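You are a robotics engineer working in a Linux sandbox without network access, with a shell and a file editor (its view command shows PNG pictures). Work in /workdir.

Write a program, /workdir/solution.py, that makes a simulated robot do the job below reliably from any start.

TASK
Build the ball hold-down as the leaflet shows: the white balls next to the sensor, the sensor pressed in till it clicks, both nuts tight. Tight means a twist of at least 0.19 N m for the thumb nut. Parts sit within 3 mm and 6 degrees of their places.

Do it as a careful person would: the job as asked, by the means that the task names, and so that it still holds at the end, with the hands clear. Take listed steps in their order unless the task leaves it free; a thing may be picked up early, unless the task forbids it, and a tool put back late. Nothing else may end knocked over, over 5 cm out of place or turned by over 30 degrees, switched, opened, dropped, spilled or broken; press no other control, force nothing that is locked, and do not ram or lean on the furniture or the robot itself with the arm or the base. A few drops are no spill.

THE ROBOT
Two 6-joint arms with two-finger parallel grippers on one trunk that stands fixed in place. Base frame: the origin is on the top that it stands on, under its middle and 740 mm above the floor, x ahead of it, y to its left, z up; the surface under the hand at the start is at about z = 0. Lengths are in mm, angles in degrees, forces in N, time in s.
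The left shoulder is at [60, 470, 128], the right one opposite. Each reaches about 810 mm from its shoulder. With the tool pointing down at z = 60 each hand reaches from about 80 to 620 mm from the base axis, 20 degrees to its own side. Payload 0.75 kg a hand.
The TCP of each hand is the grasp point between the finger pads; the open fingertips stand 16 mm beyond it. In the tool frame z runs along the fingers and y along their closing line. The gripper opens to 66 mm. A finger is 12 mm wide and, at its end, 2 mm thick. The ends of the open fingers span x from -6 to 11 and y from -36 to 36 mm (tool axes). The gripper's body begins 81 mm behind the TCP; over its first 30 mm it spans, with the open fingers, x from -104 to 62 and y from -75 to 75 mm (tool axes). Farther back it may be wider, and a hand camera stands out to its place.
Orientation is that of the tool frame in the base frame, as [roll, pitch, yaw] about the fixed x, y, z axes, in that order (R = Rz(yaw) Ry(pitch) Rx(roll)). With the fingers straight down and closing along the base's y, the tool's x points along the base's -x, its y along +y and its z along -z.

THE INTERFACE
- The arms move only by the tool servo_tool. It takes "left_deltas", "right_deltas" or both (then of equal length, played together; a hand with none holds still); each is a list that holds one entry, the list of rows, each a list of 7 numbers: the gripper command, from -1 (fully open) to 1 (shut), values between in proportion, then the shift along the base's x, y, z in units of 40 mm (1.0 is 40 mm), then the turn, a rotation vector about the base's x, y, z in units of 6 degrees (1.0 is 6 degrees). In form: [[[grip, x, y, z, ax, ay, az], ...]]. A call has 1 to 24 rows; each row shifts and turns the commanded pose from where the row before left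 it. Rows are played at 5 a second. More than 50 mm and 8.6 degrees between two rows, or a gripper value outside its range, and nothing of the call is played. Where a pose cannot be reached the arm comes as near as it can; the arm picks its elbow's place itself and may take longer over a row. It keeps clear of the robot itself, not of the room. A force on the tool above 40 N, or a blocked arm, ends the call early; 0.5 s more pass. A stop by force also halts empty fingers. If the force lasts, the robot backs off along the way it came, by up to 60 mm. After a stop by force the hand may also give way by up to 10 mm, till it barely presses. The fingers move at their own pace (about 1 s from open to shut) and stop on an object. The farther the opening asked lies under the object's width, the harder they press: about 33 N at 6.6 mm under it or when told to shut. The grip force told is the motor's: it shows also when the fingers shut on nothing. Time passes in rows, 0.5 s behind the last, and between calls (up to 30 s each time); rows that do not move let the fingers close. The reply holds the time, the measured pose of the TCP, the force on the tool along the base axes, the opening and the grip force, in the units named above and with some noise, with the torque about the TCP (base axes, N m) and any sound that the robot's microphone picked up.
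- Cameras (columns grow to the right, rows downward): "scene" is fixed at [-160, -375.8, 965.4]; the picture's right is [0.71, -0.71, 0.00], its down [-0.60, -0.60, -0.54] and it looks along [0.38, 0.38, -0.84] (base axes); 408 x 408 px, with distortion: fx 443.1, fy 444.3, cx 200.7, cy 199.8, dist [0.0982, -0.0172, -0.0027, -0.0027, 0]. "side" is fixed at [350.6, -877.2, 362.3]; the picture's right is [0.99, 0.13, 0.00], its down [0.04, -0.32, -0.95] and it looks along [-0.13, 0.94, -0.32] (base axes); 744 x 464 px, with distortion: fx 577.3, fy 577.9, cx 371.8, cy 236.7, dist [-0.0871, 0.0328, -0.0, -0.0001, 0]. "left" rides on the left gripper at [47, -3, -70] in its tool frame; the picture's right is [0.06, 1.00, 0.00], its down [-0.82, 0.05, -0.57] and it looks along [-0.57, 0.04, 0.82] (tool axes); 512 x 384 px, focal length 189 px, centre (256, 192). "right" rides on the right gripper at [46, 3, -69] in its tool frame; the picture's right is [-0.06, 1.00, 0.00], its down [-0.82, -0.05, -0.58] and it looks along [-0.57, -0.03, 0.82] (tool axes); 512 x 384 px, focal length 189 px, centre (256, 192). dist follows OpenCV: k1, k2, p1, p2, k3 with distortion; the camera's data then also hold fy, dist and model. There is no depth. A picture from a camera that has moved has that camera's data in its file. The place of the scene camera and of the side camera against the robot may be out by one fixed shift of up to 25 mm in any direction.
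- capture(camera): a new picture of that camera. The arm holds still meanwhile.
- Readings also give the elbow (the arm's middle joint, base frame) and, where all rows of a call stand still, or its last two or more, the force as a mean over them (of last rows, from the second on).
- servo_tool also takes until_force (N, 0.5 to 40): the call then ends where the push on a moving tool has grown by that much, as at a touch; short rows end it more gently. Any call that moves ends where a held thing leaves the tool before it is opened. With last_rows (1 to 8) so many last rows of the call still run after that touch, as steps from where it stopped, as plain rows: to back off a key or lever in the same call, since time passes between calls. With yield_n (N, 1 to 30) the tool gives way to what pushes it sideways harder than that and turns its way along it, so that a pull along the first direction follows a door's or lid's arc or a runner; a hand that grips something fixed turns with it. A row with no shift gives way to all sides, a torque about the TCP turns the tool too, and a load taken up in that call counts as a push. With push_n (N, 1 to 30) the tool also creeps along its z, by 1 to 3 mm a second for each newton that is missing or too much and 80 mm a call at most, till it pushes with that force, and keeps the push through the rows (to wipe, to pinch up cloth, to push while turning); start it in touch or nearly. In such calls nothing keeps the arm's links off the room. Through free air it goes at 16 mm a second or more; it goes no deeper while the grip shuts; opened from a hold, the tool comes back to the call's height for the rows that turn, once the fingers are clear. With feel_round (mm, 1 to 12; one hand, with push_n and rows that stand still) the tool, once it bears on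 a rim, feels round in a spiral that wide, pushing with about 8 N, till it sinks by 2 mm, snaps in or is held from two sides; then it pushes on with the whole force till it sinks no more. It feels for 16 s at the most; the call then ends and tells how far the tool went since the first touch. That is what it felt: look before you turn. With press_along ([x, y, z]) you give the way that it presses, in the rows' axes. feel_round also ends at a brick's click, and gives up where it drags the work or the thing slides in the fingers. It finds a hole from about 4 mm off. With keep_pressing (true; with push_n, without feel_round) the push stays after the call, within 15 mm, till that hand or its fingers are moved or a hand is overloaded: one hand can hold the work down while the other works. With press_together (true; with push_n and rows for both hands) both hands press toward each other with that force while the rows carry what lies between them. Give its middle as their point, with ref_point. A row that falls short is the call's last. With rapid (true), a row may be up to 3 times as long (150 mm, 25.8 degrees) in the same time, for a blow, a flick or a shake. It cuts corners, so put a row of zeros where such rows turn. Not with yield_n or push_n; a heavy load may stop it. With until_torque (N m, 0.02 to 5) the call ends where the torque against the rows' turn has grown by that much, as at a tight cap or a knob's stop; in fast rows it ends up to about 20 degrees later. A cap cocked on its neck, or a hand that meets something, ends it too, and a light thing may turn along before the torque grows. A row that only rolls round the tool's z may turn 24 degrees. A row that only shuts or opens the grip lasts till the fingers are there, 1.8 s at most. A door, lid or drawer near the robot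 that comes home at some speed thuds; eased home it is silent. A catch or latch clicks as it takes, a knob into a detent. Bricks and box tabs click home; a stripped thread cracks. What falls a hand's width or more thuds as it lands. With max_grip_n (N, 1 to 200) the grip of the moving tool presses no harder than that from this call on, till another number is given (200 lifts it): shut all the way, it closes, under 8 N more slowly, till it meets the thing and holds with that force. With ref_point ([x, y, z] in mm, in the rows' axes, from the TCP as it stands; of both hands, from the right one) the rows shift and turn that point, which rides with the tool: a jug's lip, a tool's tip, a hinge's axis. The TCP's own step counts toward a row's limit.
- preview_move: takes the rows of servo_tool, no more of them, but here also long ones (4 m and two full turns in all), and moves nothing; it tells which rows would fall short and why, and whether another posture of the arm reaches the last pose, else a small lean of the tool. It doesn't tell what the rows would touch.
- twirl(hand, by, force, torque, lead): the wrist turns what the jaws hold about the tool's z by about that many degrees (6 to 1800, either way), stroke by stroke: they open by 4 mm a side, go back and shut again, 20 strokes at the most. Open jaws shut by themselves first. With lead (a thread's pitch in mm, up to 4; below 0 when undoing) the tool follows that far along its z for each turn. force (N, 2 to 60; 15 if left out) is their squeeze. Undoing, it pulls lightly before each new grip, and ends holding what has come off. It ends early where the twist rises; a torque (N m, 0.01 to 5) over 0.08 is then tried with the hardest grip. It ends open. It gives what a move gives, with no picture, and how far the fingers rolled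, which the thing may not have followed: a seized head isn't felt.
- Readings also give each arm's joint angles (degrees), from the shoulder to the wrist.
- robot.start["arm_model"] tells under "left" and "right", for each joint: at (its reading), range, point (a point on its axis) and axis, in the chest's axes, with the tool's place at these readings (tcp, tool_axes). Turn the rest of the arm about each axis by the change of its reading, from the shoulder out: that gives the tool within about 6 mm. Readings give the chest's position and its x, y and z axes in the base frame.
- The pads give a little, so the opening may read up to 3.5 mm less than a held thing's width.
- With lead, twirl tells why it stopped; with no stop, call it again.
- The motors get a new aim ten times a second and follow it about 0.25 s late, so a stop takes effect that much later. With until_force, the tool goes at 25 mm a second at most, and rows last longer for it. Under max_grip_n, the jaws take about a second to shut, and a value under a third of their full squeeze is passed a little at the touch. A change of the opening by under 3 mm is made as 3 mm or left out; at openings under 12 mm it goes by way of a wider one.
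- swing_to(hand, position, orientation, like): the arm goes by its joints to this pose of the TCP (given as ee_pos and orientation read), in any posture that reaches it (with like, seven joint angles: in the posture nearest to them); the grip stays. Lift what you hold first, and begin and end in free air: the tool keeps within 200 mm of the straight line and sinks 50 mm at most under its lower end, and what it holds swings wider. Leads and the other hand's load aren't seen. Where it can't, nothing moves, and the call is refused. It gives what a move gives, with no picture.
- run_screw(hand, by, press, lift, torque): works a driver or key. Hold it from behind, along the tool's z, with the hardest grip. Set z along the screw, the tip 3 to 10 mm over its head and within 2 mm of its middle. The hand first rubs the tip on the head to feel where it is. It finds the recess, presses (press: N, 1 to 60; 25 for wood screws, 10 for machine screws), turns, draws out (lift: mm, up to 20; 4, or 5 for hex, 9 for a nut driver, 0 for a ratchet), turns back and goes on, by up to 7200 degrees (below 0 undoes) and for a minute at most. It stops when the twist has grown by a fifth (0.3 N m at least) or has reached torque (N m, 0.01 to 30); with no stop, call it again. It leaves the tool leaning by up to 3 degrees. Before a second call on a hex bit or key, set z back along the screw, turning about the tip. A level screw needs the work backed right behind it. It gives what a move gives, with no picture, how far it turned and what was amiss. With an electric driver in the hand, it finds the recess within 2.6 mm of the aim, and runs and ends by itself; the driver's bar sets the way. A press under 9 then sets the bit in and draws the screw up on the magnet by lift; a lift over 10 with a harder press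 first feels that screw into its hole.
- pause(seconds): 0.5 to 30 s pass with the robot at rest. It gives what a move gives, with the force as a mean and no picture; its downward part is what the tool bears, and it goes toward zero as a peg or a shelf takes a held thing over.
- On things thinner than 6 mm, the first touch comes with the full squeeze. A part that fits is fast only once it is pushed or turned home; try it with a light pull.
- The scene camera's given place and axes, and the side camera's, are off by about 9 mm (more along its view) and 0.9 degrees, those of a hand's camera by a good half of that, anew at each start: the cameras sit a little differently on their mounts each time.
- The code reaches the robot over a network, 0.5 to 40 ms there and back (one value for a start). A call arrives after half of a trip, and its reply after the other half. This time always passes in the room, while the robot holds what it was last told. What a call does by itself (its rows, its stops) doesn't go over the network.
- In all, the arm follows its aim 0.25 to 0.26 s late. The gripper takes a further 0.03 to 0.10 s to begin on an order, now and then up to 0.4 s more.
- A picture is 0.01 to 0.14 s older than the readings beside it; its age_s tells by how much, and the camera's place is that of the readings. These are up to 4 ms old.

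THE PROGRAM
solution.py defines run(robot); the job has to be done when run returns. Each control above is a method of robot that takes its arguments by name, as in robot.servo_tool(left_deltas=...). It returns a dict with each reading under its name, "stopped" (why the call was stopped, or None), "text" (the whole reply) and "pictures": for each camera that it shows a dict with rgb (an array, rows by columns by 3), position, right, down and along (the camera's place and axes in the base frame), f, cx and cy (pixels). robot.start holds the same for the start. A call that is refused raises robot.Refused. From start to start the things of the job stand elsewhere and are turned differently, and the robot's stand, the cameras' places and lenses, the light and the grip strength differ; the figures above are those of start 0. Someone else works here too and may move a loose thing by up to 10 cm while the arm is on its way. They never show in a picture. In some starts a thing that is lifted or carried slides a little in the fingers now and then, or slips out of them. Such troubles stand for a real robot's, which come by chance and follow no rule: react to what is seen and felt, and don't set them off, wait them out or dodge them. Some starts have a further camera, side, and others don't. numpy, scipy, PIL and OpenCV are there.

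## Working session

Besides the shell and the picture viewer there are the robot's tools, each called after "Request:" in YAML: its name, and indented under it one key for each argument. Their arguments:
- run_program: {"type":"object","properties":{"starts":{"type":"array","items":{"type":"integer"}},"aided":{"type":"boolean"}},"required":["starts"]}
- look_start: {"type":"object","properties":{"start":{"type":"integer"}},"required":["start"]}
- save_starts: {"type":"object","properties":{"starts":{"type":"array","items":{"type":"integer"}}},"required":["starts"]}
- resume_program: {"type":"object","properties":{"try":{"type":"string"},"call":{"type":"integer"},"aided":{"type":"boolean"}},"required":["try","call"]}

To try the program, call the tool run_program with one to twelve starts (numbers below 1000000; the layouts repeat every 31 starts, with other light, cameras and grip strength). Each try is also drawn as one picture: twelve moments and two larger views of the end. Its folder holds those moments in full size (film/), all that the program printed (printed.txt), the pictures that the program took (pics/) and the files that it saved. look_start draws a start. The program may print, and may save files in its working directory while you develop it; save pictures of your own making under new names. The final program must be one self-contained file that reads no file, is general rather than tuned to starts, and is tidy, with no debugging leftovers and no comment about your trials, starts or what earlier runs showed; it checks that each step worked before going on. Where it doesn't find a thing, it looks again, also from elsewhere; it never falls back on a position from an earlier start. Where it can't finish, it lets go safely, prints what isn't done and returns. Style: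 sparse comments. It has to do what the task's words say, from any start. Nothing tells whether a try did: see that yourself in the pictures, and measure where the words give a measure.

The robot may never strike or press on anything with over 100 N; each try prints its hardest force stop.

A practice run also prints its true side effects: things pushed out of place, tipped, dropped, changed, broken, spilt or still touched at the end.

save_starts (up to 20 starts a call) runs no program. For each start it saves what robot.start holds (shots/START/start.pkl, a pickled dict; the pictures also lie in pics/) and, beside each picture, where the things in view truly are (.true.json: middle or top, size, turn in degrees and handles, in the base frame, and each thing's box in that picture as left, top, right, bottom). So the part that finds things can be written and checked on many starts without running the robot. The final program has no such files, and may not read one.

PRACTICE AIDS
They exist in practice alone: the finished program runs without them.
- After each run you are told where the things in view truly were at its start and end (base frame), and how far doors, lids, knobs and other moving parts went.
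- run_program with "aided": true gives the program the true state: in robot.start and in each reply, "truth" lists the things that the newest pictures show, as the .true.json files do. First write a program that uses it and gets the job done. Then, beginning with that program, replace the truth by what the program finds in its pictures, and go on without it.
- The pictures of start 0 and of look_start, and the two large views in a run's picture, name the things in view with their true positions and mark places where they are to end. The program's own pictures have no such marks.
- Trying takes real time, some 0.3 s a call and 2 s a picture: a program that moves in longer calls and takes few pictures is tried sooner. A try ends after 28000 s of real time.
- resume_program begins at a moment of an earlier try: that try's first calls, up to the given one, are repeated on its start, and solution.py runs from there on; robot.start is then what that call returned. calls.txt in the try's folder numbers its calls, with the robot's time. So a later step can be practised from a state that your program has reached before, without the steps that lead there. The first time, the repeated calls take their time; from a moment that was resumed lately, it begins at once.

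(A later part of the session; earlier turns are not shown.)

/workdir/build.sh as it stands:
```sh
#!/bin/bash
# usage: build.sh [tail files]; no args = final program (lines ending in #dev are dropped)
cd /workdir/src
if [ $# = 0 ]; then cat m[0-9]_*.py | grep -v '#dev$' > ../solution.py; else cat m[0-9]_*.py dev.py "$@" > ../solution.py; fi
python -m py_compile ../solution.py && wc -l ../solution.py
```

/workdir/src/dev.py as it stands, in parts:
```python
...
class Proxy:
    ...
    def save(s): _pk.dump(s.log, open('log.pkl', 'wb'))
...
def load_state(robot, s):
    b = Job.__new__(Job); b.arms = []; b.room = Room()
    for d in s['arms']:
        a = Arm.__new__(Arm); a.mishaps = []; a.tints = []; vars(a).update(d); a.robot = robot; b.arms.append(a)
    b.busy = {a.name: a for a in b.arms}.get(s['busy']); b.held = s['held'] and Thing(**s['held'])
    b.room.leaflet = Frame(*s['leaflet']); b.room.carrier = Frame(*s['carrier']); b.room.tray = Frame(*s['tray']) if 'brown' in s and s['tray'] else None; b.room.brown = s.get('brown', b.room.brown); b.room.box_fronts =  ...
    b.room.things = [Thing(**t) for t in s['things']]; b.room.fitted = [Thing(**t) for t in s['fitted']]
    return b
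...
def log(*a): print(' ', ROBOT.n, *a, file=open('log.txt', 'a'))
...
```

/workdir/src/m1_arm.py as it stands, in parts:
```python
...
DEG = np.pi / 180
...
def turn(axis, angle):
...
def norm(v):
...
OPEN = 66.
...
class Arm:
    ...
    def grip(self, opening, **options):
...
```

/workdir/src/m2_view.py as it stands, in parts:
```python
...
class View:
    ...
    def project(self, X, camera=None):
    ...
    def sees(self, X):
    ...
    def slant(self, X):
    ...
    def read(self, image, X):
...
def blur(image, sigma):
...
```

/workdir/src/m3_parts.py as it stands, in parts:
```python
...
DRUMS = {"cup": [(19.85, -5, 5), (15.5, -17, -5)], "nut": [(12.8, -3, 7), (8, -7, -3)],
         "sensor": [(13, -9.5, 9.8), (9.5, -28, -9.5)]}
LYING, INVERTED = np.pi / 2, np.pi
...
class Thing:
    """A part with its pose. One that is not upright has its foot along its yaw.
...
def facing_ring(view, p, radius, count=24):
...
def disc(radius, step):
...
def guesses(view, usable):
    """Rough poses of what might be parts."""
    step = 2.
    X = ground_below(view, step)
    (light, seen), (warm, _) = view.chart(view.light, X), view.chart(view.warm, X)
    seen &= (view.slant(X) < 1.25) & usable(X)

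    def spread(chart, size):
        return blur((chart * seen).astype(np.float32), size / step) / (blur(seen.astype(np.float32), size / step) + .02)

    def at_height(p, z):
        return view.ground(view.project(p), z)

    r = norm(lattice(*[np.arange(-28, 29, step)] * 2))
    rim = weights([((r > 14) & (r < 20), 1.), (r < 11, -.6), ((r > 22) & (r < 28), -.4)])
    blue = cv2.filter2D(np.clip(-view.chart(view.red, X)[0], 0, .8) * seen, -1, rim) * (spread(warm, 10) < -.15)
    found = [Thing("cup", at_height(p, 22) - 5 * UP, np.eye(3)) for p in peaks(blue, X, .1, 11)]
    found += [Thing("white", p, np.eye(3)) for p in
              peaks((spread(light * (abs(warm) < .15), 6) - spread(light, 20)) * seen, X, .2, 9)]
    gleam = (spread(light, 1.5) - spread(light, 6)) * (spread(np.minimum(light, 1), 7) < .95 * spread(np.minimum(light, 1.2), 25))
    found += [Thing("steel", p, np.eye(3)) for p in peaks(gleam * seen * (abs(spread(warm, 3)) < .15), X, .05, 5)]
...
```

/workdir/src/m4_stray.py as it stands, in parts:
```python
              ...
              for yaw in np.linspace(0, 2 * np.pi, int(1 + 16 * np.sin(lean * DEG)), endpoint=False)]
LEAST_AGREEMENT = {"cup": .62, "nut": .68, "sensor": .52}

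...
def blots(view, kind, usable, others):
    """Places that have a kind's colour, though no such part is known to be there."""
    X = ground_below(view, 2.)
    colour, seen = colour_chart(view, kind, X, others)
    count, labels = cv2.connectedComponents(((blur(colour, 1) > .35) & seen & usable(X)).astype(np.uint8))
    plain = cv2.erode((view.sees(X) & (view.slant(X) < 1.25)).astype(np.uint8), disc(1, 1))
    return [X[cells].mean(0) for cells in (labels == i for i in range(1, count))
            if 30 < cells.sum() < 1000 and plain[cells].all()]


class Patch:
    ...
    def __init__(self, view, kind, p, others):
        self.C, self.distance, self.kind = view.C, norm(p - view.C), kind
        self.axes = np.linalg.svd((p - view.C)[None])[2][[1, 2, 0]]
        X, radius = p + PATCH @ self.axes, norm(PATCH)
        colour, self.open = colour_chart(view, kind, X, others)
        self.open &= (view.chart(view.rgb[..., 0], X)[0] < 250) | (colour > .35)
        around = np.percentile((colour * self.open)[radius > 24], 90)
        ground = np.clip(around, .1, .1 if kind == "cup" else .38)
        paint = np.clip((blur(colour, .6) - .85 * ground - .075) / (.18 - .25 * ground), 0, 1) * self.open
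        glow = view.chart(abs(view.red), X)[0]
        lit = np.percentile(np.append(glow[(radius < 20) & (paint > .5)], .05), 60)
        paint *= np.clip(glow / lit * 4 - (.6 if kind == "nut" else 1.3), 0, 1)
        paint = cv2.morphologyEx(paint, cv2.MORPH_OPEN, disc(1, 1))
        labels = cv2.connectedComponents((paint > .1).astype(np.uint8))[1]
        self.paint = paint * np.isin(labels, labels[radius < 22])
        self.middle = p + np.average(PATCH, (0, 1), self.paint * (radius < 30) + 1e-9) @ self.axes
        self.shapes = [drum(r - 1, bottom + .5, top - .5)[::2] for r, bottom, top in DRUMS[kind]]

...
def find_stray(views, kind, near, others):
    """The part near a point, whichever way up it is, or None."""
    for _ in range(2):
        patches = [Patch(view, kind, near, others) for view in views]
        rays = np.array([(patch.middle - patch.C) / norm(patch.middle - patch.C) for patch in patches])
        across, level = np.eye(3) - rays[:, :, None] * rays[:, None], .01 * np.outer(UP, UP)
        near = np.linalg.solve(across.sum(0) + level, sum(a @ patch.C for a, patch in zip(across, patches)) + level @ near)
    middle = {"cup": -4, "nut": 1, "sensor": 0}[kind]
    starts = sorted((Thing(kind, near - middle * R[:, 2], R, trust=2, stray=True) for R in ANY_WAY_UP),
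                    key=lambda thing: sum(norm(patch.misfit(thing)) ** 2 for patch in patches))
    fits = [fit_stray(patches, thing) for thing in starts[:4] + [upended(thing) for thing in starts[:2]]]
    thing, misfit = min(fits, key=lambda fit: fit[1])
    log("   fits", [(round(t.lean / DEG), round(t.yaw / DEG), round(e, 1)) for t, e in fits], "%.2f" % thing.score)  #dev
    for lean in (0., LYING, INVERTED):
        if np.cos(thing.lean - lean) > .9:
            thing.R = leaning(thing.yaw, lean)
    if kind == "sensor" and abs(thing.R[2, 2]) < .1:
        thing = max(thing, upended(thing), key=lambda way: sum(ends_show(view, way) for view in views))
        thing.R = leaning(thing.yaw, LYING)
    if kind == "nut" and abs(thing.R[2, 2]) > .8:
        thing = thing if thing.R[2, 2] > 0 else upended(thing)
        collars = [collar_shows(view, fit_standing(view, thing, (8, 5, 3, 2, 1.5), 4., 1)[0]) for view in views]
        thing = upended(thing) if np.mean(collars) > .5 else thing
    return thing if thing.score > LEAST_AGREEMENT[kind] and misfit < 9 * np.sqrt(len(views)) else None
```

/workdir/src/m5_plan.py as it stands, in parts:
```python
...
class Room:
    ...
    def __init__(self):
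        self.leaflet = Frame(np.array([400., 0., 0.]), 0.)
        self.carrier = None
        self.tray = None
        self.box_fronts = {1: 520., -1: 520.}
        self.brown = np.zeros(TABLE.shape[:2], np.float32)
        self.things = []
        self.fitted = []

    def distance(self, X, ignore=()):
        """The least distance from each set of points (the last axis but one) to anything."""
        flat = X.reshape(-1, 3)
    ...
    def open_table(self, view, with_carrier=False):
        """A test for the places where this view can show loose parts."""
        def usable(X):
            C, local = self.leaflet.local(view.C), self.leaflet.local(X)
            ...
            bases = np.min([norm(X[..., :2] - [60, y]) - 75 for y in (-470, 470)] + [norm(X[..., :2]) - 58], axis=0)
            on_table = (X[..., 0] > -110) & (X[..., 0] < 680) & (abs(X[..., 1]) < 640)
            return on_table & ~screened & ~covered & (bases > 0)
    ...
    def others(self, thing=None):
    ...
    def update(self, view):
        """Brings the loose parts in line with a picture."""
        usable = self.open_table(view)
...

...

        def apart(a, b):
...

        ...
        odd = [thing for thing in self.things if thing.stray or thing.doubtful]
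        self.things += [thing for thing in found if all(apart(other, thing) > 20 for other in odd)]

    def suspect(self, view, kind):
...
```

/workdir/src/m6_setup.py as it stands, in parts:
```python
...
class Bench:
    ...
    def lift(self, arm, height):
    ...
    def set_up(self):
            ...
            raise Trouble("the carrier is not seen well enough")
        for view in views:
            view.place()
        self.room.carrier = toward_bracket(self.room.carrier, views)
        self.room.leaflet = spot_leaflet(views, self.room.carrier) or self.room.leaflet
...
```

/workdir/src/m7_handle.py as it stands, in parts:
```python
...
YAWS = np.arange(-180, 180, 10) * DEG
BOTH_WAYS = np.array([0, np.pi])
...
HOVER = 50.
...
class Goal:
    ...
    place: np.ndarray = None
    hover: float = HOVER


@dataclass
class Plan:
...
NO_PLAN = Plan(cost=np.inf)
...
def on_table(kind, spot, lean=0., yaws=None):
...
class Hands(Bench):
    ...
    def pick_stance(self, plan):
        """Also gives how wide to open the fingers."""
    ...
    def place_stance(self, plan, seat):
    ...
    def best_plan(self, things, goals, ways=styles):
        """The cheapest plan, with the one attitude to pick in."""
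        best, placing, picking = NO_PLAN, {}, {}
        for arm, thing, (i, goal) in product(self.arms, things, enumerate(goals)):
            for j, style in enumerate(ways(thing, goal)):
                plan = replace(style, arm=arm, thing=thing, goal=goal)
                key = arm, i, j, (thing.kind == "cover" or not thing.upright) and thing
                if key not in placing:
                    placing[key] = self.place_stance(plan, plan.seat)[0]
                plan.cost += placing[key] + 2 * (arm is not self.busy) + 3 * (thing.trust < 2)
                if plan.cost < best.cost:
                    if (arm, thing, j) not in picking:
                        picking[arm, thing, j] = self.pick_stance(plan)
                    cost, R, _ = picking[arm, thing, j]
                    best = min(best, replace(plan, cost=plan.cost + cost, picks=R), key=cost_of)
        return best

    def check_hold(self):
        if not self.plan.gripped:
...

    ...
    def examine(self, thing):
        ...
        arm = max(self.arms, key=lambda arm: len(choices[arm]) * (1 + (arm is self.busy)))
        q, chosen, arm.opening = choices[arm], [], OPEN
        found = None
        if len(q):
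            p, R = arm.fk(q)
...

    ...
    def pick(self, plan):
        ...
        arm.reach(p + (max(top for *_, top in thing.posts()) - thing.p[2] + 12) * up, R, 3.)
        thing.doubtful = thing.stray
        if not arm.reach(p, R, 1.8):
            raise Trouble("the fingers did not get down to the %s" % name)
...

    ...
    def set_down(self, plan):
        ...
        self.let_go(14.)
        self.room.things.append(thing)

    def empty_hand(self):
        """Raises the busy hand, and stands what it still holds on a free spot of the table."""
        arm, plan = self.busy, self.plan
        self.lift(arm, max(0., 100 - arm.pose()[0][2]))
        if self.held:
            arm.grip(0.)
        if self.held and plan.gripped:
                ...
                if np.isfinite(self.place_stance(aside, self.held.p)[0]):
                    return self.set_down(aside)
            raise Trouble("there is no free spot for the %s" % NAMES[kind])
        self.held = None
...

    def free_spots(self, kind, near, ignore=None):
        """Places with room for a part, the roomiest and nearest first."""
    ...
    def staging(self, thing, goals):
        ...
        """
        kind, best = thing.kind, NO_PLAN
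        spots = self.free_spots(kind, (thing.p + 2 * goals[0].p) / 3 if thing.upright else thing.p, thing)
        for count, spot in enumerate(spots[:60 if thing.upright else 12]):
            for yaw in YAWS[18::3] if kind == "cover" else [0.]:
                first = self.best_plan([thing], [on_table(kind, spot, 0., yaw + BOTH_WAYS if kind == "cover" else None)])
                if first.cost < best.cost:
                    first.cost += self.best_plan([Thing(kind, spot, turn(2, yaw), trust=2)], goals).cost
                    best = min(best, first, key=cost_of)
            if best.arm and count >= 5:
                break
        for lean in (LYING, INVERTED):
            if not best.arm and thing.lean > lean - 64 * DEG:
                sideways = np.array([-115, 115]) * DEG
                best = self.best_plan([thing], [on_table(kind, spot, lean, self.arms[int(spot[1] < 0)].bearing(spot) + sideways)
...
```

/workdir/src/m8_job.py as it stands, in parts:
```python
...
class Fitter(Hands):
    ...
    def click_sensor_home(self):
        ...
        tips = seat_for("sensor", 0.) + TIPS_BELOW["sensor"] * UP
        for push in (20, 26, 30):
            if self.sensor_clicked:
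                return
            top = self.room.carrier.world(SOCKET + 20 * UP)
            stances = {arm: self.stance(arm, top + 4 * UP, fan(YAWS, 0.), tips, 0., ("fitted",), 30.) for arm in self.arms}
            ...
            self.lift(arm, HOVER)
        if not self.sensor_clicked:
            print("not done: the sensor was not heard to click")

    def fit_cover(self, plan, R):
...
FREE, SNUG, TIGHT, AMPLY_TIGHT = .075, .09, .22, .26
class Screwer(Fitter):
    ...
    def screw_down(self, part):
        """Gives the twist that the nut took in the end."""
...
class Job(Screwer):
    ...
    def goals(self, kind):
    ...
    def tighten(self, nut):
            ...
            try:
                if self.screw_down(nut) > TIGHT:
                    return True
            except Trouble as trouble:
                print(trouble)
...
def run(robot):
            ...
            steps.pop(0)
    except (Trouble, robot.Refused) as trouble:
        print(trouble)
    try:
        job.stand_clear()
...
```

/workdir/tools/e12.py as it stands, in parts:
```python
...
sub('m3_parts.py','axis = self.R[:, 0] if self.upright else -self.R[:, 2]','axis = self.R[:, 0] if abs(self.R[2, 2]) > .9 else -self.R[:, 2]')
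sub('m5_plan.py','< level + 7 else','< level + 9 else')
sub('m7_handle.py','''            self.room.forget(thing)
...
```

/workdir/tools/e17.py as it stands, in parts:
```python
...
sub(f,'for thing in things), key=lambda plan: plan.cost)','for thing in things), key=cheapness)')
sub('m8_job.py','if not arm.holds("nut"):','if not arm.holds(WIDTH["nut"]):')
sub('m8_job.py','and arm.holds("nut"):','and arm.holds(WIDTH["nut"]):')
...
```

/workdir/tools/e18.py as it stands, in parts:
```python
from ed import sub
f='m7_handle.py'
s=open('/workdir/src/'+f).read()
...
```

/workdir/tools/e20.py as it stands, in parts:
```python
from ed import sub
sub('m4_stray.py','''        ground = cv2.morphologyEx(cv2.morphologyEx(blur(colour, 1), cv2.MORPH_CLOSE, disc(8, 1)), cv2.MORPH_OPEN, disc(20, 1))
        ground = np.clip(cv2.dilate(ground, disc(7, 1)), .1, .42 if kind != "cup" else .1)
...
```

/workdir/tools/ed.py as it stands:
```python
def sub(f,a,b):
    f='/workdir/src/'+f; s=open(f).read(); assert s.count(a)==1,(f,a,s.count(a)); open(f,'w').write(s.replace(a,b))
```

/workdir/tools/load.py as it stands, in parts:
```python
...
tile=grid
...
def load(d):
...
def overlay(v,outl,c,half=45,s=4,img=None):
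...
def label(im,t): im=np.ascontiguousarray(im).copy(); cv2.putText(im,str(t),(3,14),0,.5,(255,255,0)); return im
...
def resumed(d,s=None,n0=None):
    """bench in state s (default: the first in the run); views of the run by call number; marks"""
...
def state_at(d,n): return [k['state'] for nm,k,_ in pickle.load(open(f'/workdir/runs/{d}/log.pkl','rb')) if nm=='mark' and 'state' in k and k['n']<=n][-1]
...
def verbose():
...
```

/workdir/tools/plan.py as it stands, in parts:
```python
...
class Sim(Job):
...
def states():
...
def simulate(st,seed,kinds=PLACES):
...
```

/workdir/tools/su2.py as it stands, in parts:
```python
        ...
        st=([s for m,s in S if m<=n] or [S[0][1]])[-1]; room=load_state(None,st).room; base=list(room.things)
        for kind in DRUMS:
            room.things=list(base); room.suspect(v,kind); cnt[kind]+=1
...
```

View /workdir/v/a.png

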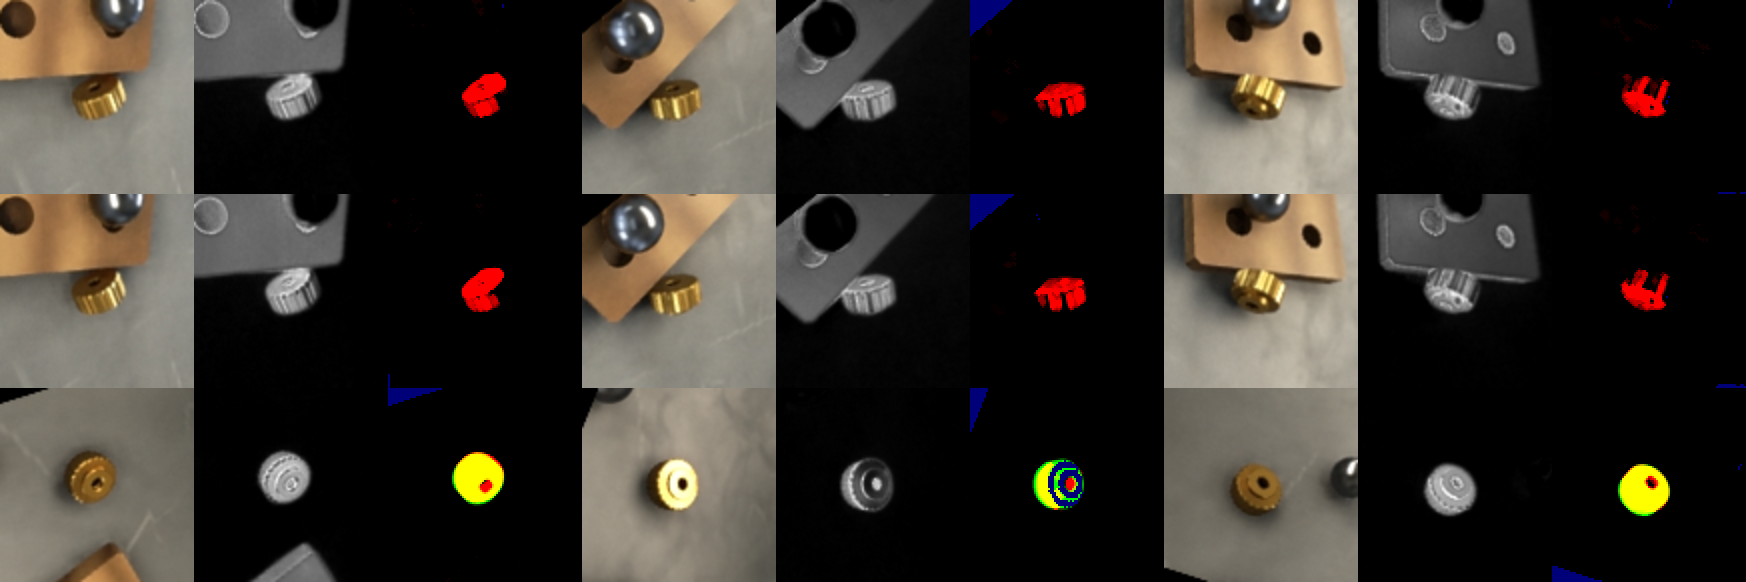

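```bash
cd /workdir/tools; cat > e21.py <<'E'
from ed import sub
f='m4_stray.py'
sub(f,'''        paint = cv2.morphologyEx(paint, cv2.MORPH_OPEN, disc(1, 1))
''','''        paint = cv2.morphologyEx(cv2.morphologyEx(paint, cv2.MORPH_OPEN, disc(1, 1)), cv2.MORPH_CLOSE, disc(15 * ground - 1, 1))
''')
sub(f,'{"cup": .62, "nut": .68, "sensor": .52}','{"cup": .6, "nut": .6, "sensor": .52}')
sub(f,'''    for lean in (0., LYING, INVERTED):
        if np.cos(thing.lean - lean) > .9:
''','''    for lean, within in ((0., 25), (LYING, 14), (INVERTED, 25)):
        if abs(thing.lean - lean) < within * DEG:
''')
f='m5_plan.py'
sub(f,'''        self.fitted = []

''','''        self.fitted = []
        self.surveyed = False

''')
sub(f,'''        self.things += [thing for thing in found if all(apart(other, thing) > 20 for other in odd)]
''','''        self.things += [replace(thing, doubtful=self.surveyed and thing.kind in DRUMS)
                        for thing in found if all(apart(other, thing) > 20 for other in odd)]
''')
sub(f,'''"""Brings the loose parts in line with a picture."""''','''"""Brings the loose parts in line with a picture. One that turns up after the first survey may have fallen there."""''')
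sub(f,'(abs(X[..., 1]) < 640)','(abs(X[..., 1]) < 585)')
sub('m6_setup.py','''        for view in views:
            self.room.update(view)''','''        for view in views:
            self.room.update(view)
        self.room.surveyed = True''')
sub('dev.py',"b.room.things = [Thing","b.room.surveyed = True; b.room.things = [Thing")
f='m7_handle.py'
sub(f,'        thing.doubtful = thing.stray\n        if not arm.reach','        thing.doubtful = thing.kind in DRUMS\n        if not arm.reach')
sub(f,'''        q, chosen, arm.opening = choices[arm], [], OPEN
        found = None
''','''        q, chosen, arm.opening, found = choices[arm], [], OPEN, None
        self.room.things = [other for other in self.room.things
                            if other is thing or not other.doubtful or norm(other.p - thing.p) > 32]
''')
sub(f,'''                    return self.set_down(aside)
''','''                    self.set_down(aside).doubtful = kind in DRUMS
                    return
''')
sub(f,'''        self.room.things.append(thing)

    def empty_hand''','''        self.room.things.append(thing)
        return thing

    def empty_hand''')
E
python e21.py; python ex1.py; python - <<'E'
from load import *
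d='042_start9'
L=pickle.load(open(f'/workdir/runs/{d}/log.pkl','rb'))
for nm,k,_ in L:
    if nm=='mark' and 'state' in k and k['tag']!='state' and 100<k['n']<340:
        s=k['state']; print(k['n'],k['tag'],k.get('text',k.get('place')),[(t['p'].round().astype(int).tolist(),'S'*t['stray']+'D'*t['doubtful']+str(t['trust'])) for t in s['things'] if t['kind']=='cup'],len(s['fitted']))
b=resumed(d,state_at(d,200)); base=list(b.room.things); verbose()
for n,v in b.V.items():
    if n in(112,204,) or (200<n<340 and v.sees(np.array([336,300,18.])) and v.slant(np.array([336,300,18.]))<1.25):
        print(n,v.C.round(),[(*map(int,t['centre']),int(t['tilt'])) for t in v.truth if 'cup' in t['name'] and t['centre'][2]!=25],blots(v,'cup',b.room.open_table(v,True),b.room.others()))
E
```

```text
        fits [(102, 103, np.float64(6.3)), (79, -74, np.float64(6.6)), (103, 101, np.float64(6.3)), (103, 98, np.float64(6.3)), (78, -70, np.float64(6.7)), (103, 103, np.float64(6.3))] 0.73
        fits [(102, 101, np.float64(6.5)), (104, 97, np.float64(6.4)), (81, -76, np.float64(6.9)), (103, 100, np.float64(6.5)), (80, -77, np.float64(6.9)), (81, -75, np.float64(6.9))] 0.71
        fits [(15, 160, np.float64(3.5)), (14, 122, np.float64(3.5)), (14, -162, np.float64(3.4)), (12, 1, np.float64(3.5)), (164, 160, np.float64(3.8)), (162, 121, np.float64(3.8))] 0.90
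105 fetched [ 54. -27.   5.] [([422, 56, 17], '3'), ([423, 213, 17], '3'), ([209, 374, 17], '2'), ([107, 78, 17], '3')] 1
106 trouble the cup is not in the hand [([422, 56, 17], '3'), ([423, 213, 17], '3'), ([209, 374, 17], '2'), ([107, 78, 17], '3')] 1
182 fetched [ 54. -27.   5.] [([422, 57, 17], '3'), ([430, 210, 17], '3'), ([209, 374, 17], '3')] 1
199 fetched [-54.  27.   5.] [([422, 57, 17], '3'), ([209, 374, 17], '3')] 2
200 trouble the cup is not in the hand [([422, 57, 17], '3'), ([209, 374, 17], '3')] 2
268 fetched [-54.  27.   5.] [([422, 56, 17], '3'), ([209, 374, 17], '3')] 2
284 fetched [54. 27.  5.] [([209, 374, 17], '3')] 3
304 fetched [ 0. 27.  5.] [] 4
312 trouble no cup is in sight [] 5
213 [354. 310. 239.] [(425, 56, 11, 0), (212, 375, 11, 0), (338, 299, 18, 69), (422, 225, 11, 0)] []
215 [208. 317. 237.] [(425, 56, 11, 0), (212, 375, 11, 0), (338, 299, 18, 69), (422, 225, 11, 0)] [array([419.66, 224.92,  13.  ])]
228 [ 75. 333. 235.] [(425, 56, 11, 0), (212, 375, 11, 0), (338, 299, 18, 69), (422, 225, 11, 0)] []
299 [195. 373. 154.] [(212, 375, 11, 0), (338, 299, 18, 69)] []
330 [256. 334. 233.] [(338, 299, 18, 69)] [array([336.65, 299.16,  13.  ])]
333 [329. 203. 152.] [(338, 299, 18, 69)] [array([335.07, 306.47,  13.  ])]
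335 [236. 310. 149.] [(338, 299, 18, 69)] [array([340.6 , 300.91,  13.  ])]
337 [346. 404. 153.] [(338, 299, 18, 69)] [array([334.32, 293.53,  13.  ])]
```

```bash
cd /workdir/tools; python - <<'E'
from load import *
d='042_start9'
b=resumed(d,state_at(d,200)); ims=[]; p=np.array([338,299,18.])
for n in (213,215,228,299,330):
    v=b.V[n]; print(n,v.project(p),b.room.open_table(v,True)(p),np.percentile(v.read(v.warm,facing_ring(v,p,14)),[10,50,90]))
    ims.append(label(overlay(v,[],p,50,3),n))
print(b.room.leaflet, [(n,v.C.round().tolist()) for n,v in b.V.items() if 106<n<180][:12],[n for n,v in b.V.items() if 106<n<180 and v.sees(p) and v.slant(p)<1.25])
save('a.png',tile(ims,5))
E
```

```text
213 [238.    17.02] True [-0.59 -0.48 -0.42]
215 [317.77 146.35] True [-0.6  -0.52 -0.39]
228 [482.04 121.12] True [-0.63 -0.54 -0.39]
299 [251.85 287.6 ] True [-0.61 -0.53 -0.44]
330 [354.08  57.41] True [-0.62 -0.53 -0.45]
Frame(origin=array([510.,  -8.,   0.]), yaw=np.float64(0.10471975511965978)) [(111, [239.0, 69.0, 237.0]), (113, [269.0, 117.0, 242.0]), (115, [215.0, 137.0, 236.0]), (118, [220.0, -141.0, 234.0]), (121, [368.0, 131.0, 237.0]), (124, [367.0, -129.0, 235.0]), (126, [58.0, 53.0, 238.0]), (128, [54.0, -141.0, 229.0]), (131, [209.0, 322.0, 235.0]), (133, [355.0, 309.0, 237.0]), (136, [208.0, -322.0, 238.0]), (137, [208.0, -322.0, 237.0])] [131, 133, 140]
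```

View /workdir/v/a.png

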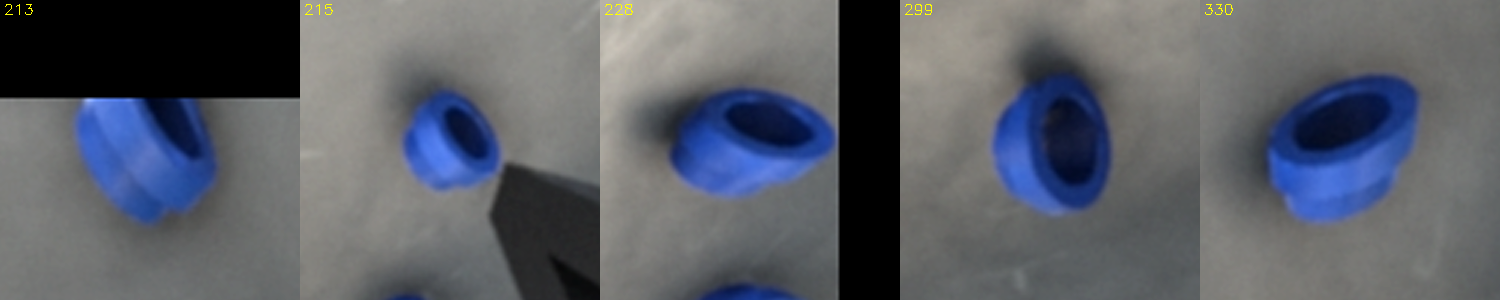

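```bash
cd /workdir/tools; cat > e22.py <<'E'
from ed import sub
sub('m4_stray.py','''    count, labels = cv2.connectedComponents(((blur(colour, 1) > .35) & seen & usable(X)).astype(np.uint8))
    plain = cv2.erode((view.sees(X) & (view.slant(X) < 1.25)).astype(np.uint8), disc(1, 1))
    return [X[cells].mean(0) for cells in (labels == i for i in range(1, count))
            if 30 < cells.sum() < 1000 and plain[cells].all()]
''','''    seen &= (view.slant(X) < 1.25) & usable(X)
    found = []
    for least in (.35,) if kind == "cup" else (.35, .46):
        count, labels = cv2.connectedComponents(((blur(colour, 1) > least) & seen).astype(np.uint8))
        spots = [X[cells].mean(0) for cells in (labels == i for i in range(1, count)) if 25 < cells.sum() < 1000]
        found += [p for p in spots if all(norm(p - other) > 15 for other in found)]
    return found
''')
E
python e22.py; sed -i 's/runs(.037.)+runs(.038.)/runs("038")+runs("042")/; s/for kind in DRUMS:/for kind in ("cup","nut"):/' su2.py; timeout 570 python su2.py | cut -c1-150 | head -50
```

```text
038_start56 206 nut [ 661. -313.   13.] [-335.  508.] 0.80 [] True
038_start58 523 nut [ 239. -169.   13.] [-226.   35.] 0.64 [] True
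038_start58 534 nut [ 239. -286.   13.] [-342.   20.] 0.74 [] True
038_start60 40 nut [ 295. -198.   13.] [214. -72.] 0.71 [] True
038_start61 266 nut [164. -65.  13.] [-61. 160.] 0.88 [] True
038_start61 269 nut [150. -86.  13.] [-77. 180.] 0.85 [] True
042_start3 324 nut [ 395. -234.   13.] [287.  41.] 0.85 [] True
042_start3 327 nut [ 392. -234.   13.] [287.  38.] 0.78 [] True
042_start9 398 nut [ 388. -236.   13.] [304. 119.] 0.80 [] True
042_start73 205 nut [ 85. -97.  13.] [ 140. -164.] 0.78 [('steel ball', 0)] True
Counter({'cup': 624, 'nut': 624})
```

```bash
cd /workdir/tools; cat > e23.py <<'E'
from ed import sub
sub('m7_handle.py','''        arm, plan = self.busy, self.plan
        self.lift(''','''        arm, plan = self.busy, self.plan
        if not (self.held or arm.opening):
            arm.grip(arm.width + 10)
        self.lift(''')
sub('m8_job.py','''    except (Trouble, robot.Refused) as trouble:
        print(trouble)
    try:''','''    except Exception as trouble:
        print(trouble)
        _tb.print_exc() if not isinstance(trouble, Trouble) else None  #dev
    try:''')
sub('m8_job.py','''    except (Trouble, robot.Refused) as trouble:
        print("not done: standing''','''    except Exception as trouble:
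        print("not done: standing''')
sub('m8_job.py','''                if self.screw_down(nut) > TIGHT:
                    return True
''','''                twist = self.screw_down(nut)
                print("a nut took a twist of %.2f N m" % twist)
                if twist > TIGHT:
                    return True
''')
sub('m8_job.py','''        for push in (20, 26, 30):
            if self.sensor_clicked:
                return
''','''        for push in (20, 26, 30):
            if self.sensor_clicked:
                break
''')
sub('m8_job.py','''        if not self.sensor_clicked:
            print("not done: the sensor was not heard to click")
''','''        print("the sensor clicked home" if self.sensor_clicked else "not done: the sensor was not heard to click")
''')
E
python e23.py; cd ..; cp -r src src_043; ./build.sh x0.py; cd tools; timeout 300 python - <<'E'
from plan import *
Sim.clear_doubts=lambda s,k:None
S=states()
for n in (11,23,26,12):
    t=time.time(); b,r=simulate(S[n],0); print(n,b.picks,'%.0fs'%(time.time()-t),r[:150])
E
```

```text
2226 ../solution.py
11 19 18s ok sweeps [300. 300.]
23 17 11s ok sweeps [300. 300.]
26 18 14s ok sweeps [300. 300.]
12 21 47s the sensor cannot be brought to its place [([440.0, -360.0, 13.0], [-54.0, -368.0], 131)] leaflet (array([494.,   8.,   0.]), 0)
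```

```bash
cd /workdir/tools; grep -h "relay" ../runs/037_start43/log.txt; timeout 300 python - <<'E'
from plan import *
import plan
Sim.clear_doubts=lambda s,k:None
S=states(); verbose()
b=load_state(None,S[12]); print([(t.kind,t.p.round(),round(t.yaw/DEG)) for t in b.room.things if t.kind in('sensor','nut','cover')],b.room.carrier,b.room.tray,b.room.box_fronts)
t=time.time(); b,r=simulate(S[12],0,['sensor']); print(b.picks,'%.0fs'%(time.time()-t),r[:150])
t=time.time(); b,r=simulate(S[12],0); print(b.picks,'%.0fs'%(time.time()-t),r[:150])
E
```

```text
  292 relay sensor right [ 384.9 -402.    13. ] [200. -60.  28.] False
[('sensor', array([ 388., -400.,   13.]), -124), ('nut', array([ 445., -162.,    7.]), 4), ('nut', array([ 350., -244.,    7.]), -15), ('cover', array([416., 342.,  12.]), 90)] Frame(origin=array([390. ,   0.9,  26. ]), yaw=np.float64(1.841345512175373)) Frame(origin=array([ 244., -272.,    0.]), yaw=np.float64(1.7278759594743862)) {1: np.float64(612.0), -1: np.float64(624.0)}
     relay sensor right [ 388.   -399.71   13.  ] [ 470. -420.   13.] 90.0
     relay sensor right [ 470. -420.   13.] [ 440. -360.   13.] 90.0
     relay sensor right [ 440. -360.   13.] [ 410. -420.   13.] 90.0
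     relay sensor right [ 410. -420.   13.] [ 440. -360.   13.] 90.0
     relay sensor right [ 440. -360.   13.] [ 410. -420.   13.] 90.0
     relay sensor right [ 410. -420.   13.] [ 440. -360.   13.] 90.0
     relay sensor right [ 440. -360.   13.] [ 410. -420.   13.] 90.0
     relay sensor right [ 410. -420.   13.] [ 440. -360.   13.] 90.0
8 44s the sensor cannot be brought to its place [([440.0, -360.0, 13.0], [-54.0, -368.0], 131)] leaflet (array([494.,   8.,   0.]), 0)
     relay cup left [102.5  343.41  17.  ] [170. 120.  17.] 0.0
     relay sensor right [ 388.   -399.71   13.  ] [ 470. -420.   13.] 90.0
     relay sensor right [ 470. -420.   13.] [ 440. -360.   13.] 90.0
     relay sensor right [ 440. -360.   13.] [ 410. -420.   13.] 90.0
     relay sensor right [ 410. -420.   13.] [ 440. -360.   13.] 90.0
     relay sensor right [ 440. -360.   13.] [ 410. -420.   13.] 90.0
     relay sensor right [ 410. -420.   13.] [ 440. -360.   13.] 90.0
     relay sensor right [ 440. -360.   13.] [ 410. -420.   13.] 90.0
     relay sensor right [ 410. -420.   13.] [ 440. -360.   13.] 90.0
21 52s the sensor cannot be brought to its place [([440.0, -360.0, 13.0], [-54.0, -368.0], 131)] leaflet (array([494.,   8.,   0.]), 0)
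```

```bash
cd /workdir/tools; cat > e24.py <<'E'
from ed import sub
f='m7_handle.py'
s=open('/workdir/src/'+f).read()
a=s.index('        best, placing, picking = NO_PLAN'); b=s.index('    def check_hold(')
s=s[:a]+'''        best, placing, picking = NO_PLAN, {}, {}
        for arm, thing, (i, goal) in product(self.arms, things, enumerate(goals)):
            for j, style in enumerate(ways(thing, goal)):
                plan = replace(style, arm=arm, thing=thing, goal=goal)
                if (arm, thing, j) not in picking:
                    picking[arm, thing, j] = self.pick_stance(plan)
                cost, R, _ = picking[arm, thing, j]
                cost += goal.cost + 2 * (arm is not self.busy) + 3 * (thing.trust < 2)
                if cost < best.cost:
                    key = arm, i, j, (thing.kind == "cover" or not thing.upright) and thing
                    if key not in placing:
                        placing[key] = self.place_stance(plan, plan.seat)[0]
                    best = min(best, replace(plan, cost=cost + placing[key], picks=R), key=cost_of)
        return best

'''+s[b:]
a=s.index('        kind, best = thing.kind, NO_PLAN'); b=s.index('        for lean in (LYING, INVERTED):')
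s=s[:a]+'''        kind, best = thing.kind, NO_PLAN
        on_the_way = self.free_spots(kind, (thing.p + 2 * goals[0].p) / 3, thing)
        for first in range(0, 60, 6):
            stands = [replace(on_table(kind, spot, 0., yaw + BOTH_WAYS if kind == "cover" else None),
                              cost=self.best_plan([Thing(kind, spot, turn(2, yaw), trust=2)], goals).cost)
                      for spot in on_the_way[first:first + 6] for yaw in (YAWS[18::3] if kind == "cover" else [0.])]
            best = self.best_plan([thing], stands)
            if best.arm:
                return best
        spots = self.free_spots(kind, thing.p, thing)
        if not thing.upright:
            best = self.best_plan([thing], [on_table(kind, spot) for spot in spots[:16]])
'''+s[b:]
open('/workdir/src/'+f,'w').write(s)
sub(f,'''    hover: float = HOVER

''','''    hover: float = HOVER
    cost: float = 0.

''')
E
python e24.py;  timeout 560 python - <<'E'
from plan import *
Sim.clear_doubts=lambda s,k:None
S=states()
for n in sorted(S):
    t=time.time(); b,r=simulate(S[n],0); print(n,b.picks,'%.0fs'%(time.time()-t),r[:150] if r[:2]!='ok' else '',end='; ',flush=True)
E
```

```text
0 18 13s ; 1 18 24s ; 2 17 9s ; 3 18 14s ; 4 18 11s ; 5 18 9s ; 6 14 29s no plan [([516.0, 379.0, 4.0], [-22.0, 403.0], 122)] leaflet (array([538., -24.,   0.]), 0); 7 15 26s no plan [([497.0, 359.0, 6.0], [-64.0, 370.0], 130)] leaflet (array([522., -16.,   0.]), -6); 8 17 9s ; 9 17 10s ; 10 17 9s ; 11 19 23s ; 12 18 10s ; 13 17 10s ; 14 17 10s ; 15 17 9s ; 16 19 13s ; 17 16 46s no plan [([509.0, 267.0, 6.0], [-1.0, 351.0], 70)] leaflet (array([510., -84.,   0.]), 0); 18 17 11s ; 19 18 24s ; 20 17 10s ; 21 17 9s ; 22 18 26s ; 23 17 8s ; 24 18 10s ; 25 12 8s no sensor is in sight [] leaflet (array([446.,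 -80.,   0.]), 0); 26 18 10s ; 27 18 12s ; 28 19 26s ; 29 19 40s ; 30 17 11s ; 
```

```bash
cd /workdir/tools; timeout 500 python pl3.py | grep -v fits
```

```text
038_start58 [230.9   46.01  12.8 ] 90.0 -150.10034498453965 [-11.39  71.15 -13.2 ] 83.01261272675804
     relay nut left [230.9   46.01  12.8 ] [110.  180.   12.8] 90.0
     relay nut left [110.  180.   12.8] [170. 270.   7.] 0.0
ok [('nut', 0), ('nut', 50), ('nut', 0)] 3.3986275930454504
26s
038_start56 [217.35 178.55  37.76] 0.0 -119.94876228856535 [ 51.66 -29.48  11.76] -173.73255492594308
ok [('cup', 0)] 9.08481372213912
0s
038_start57 [330.05 264.25   5.  ] 180.0 -19.853961595818962 [-77.9  296.44 -21.  ] -18.20803515099179
     relay cup left [330.05 264.25   5.  ] [350.   150.    19.85] 90.0
     relay cup left [350.   150.    19.85] [290. 150.  17.] 0.0
ok [('cup', 35), ('cup', 50), ('cup', 20)] 15.311805143930709
12s
037_start51 [415.55 -89.14   7.  ] 180.0 160.93360844957195 [-208.58    3.33  -19.  ] -179.7824766631003
     relay nut right [415.55 -89.14   7.  ] [350.   90.   12.8] 90.0
     relay nut left [350.   90.   12.8] [290.  150.   12.8] 90.0
     relay nut left [290.  150.   12.8] [170. 150.   7.] 0.0
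ok [('nut', 40), ('nut', 0), ('nut', 50), ('nut', 10)] 6.663701166600578
52s
```

```bash
cd /workdir/tools; grep -h "relay cover" ../runs/03[678]*/log.txt | head; timeout 300 python - <<'E'
from plan import *
Sim.clear_doubts=lambda s,k:None
S=states()
for n in (6,7,17):
    b=load_state(None,S[n]); print(n,[(t.kind,t.p.round(),round(t.yaw/DEG)) for t in b.room.things if t.kind=='cover' or t.p[0]>490],b.room.box_fronts)
    for t in S[n]['things']:
        if t['kind']=='cover': t['p'][2]=15.
    verbose(); b,r=simulate(S[n],0,['cover']); print(r[:100])
E
```

```text
6 [('cover', array([516., 379.,   4.]), 122)] {1: np.float64(616.0), -1: np.float64(616.0)}
ok sweeps [300. 300.]
7 [('cover', array([497., 359.,   6.]), 130)] {1: np.float64(608.0), -1: np.float64(612.0)}
ok sweeps [300. 300.]
17 [('cover', array([509., 267.,   6.]), 70)] {1: np.float64(624.0), -1: np.float64(612.0)}
ok sweeps [300. 300.]
```

```bash
cd /workdir; rm -rf src_043; cp -r src src_043; ./build.sh x0.py
```

```text
2229 ../solution.py
```

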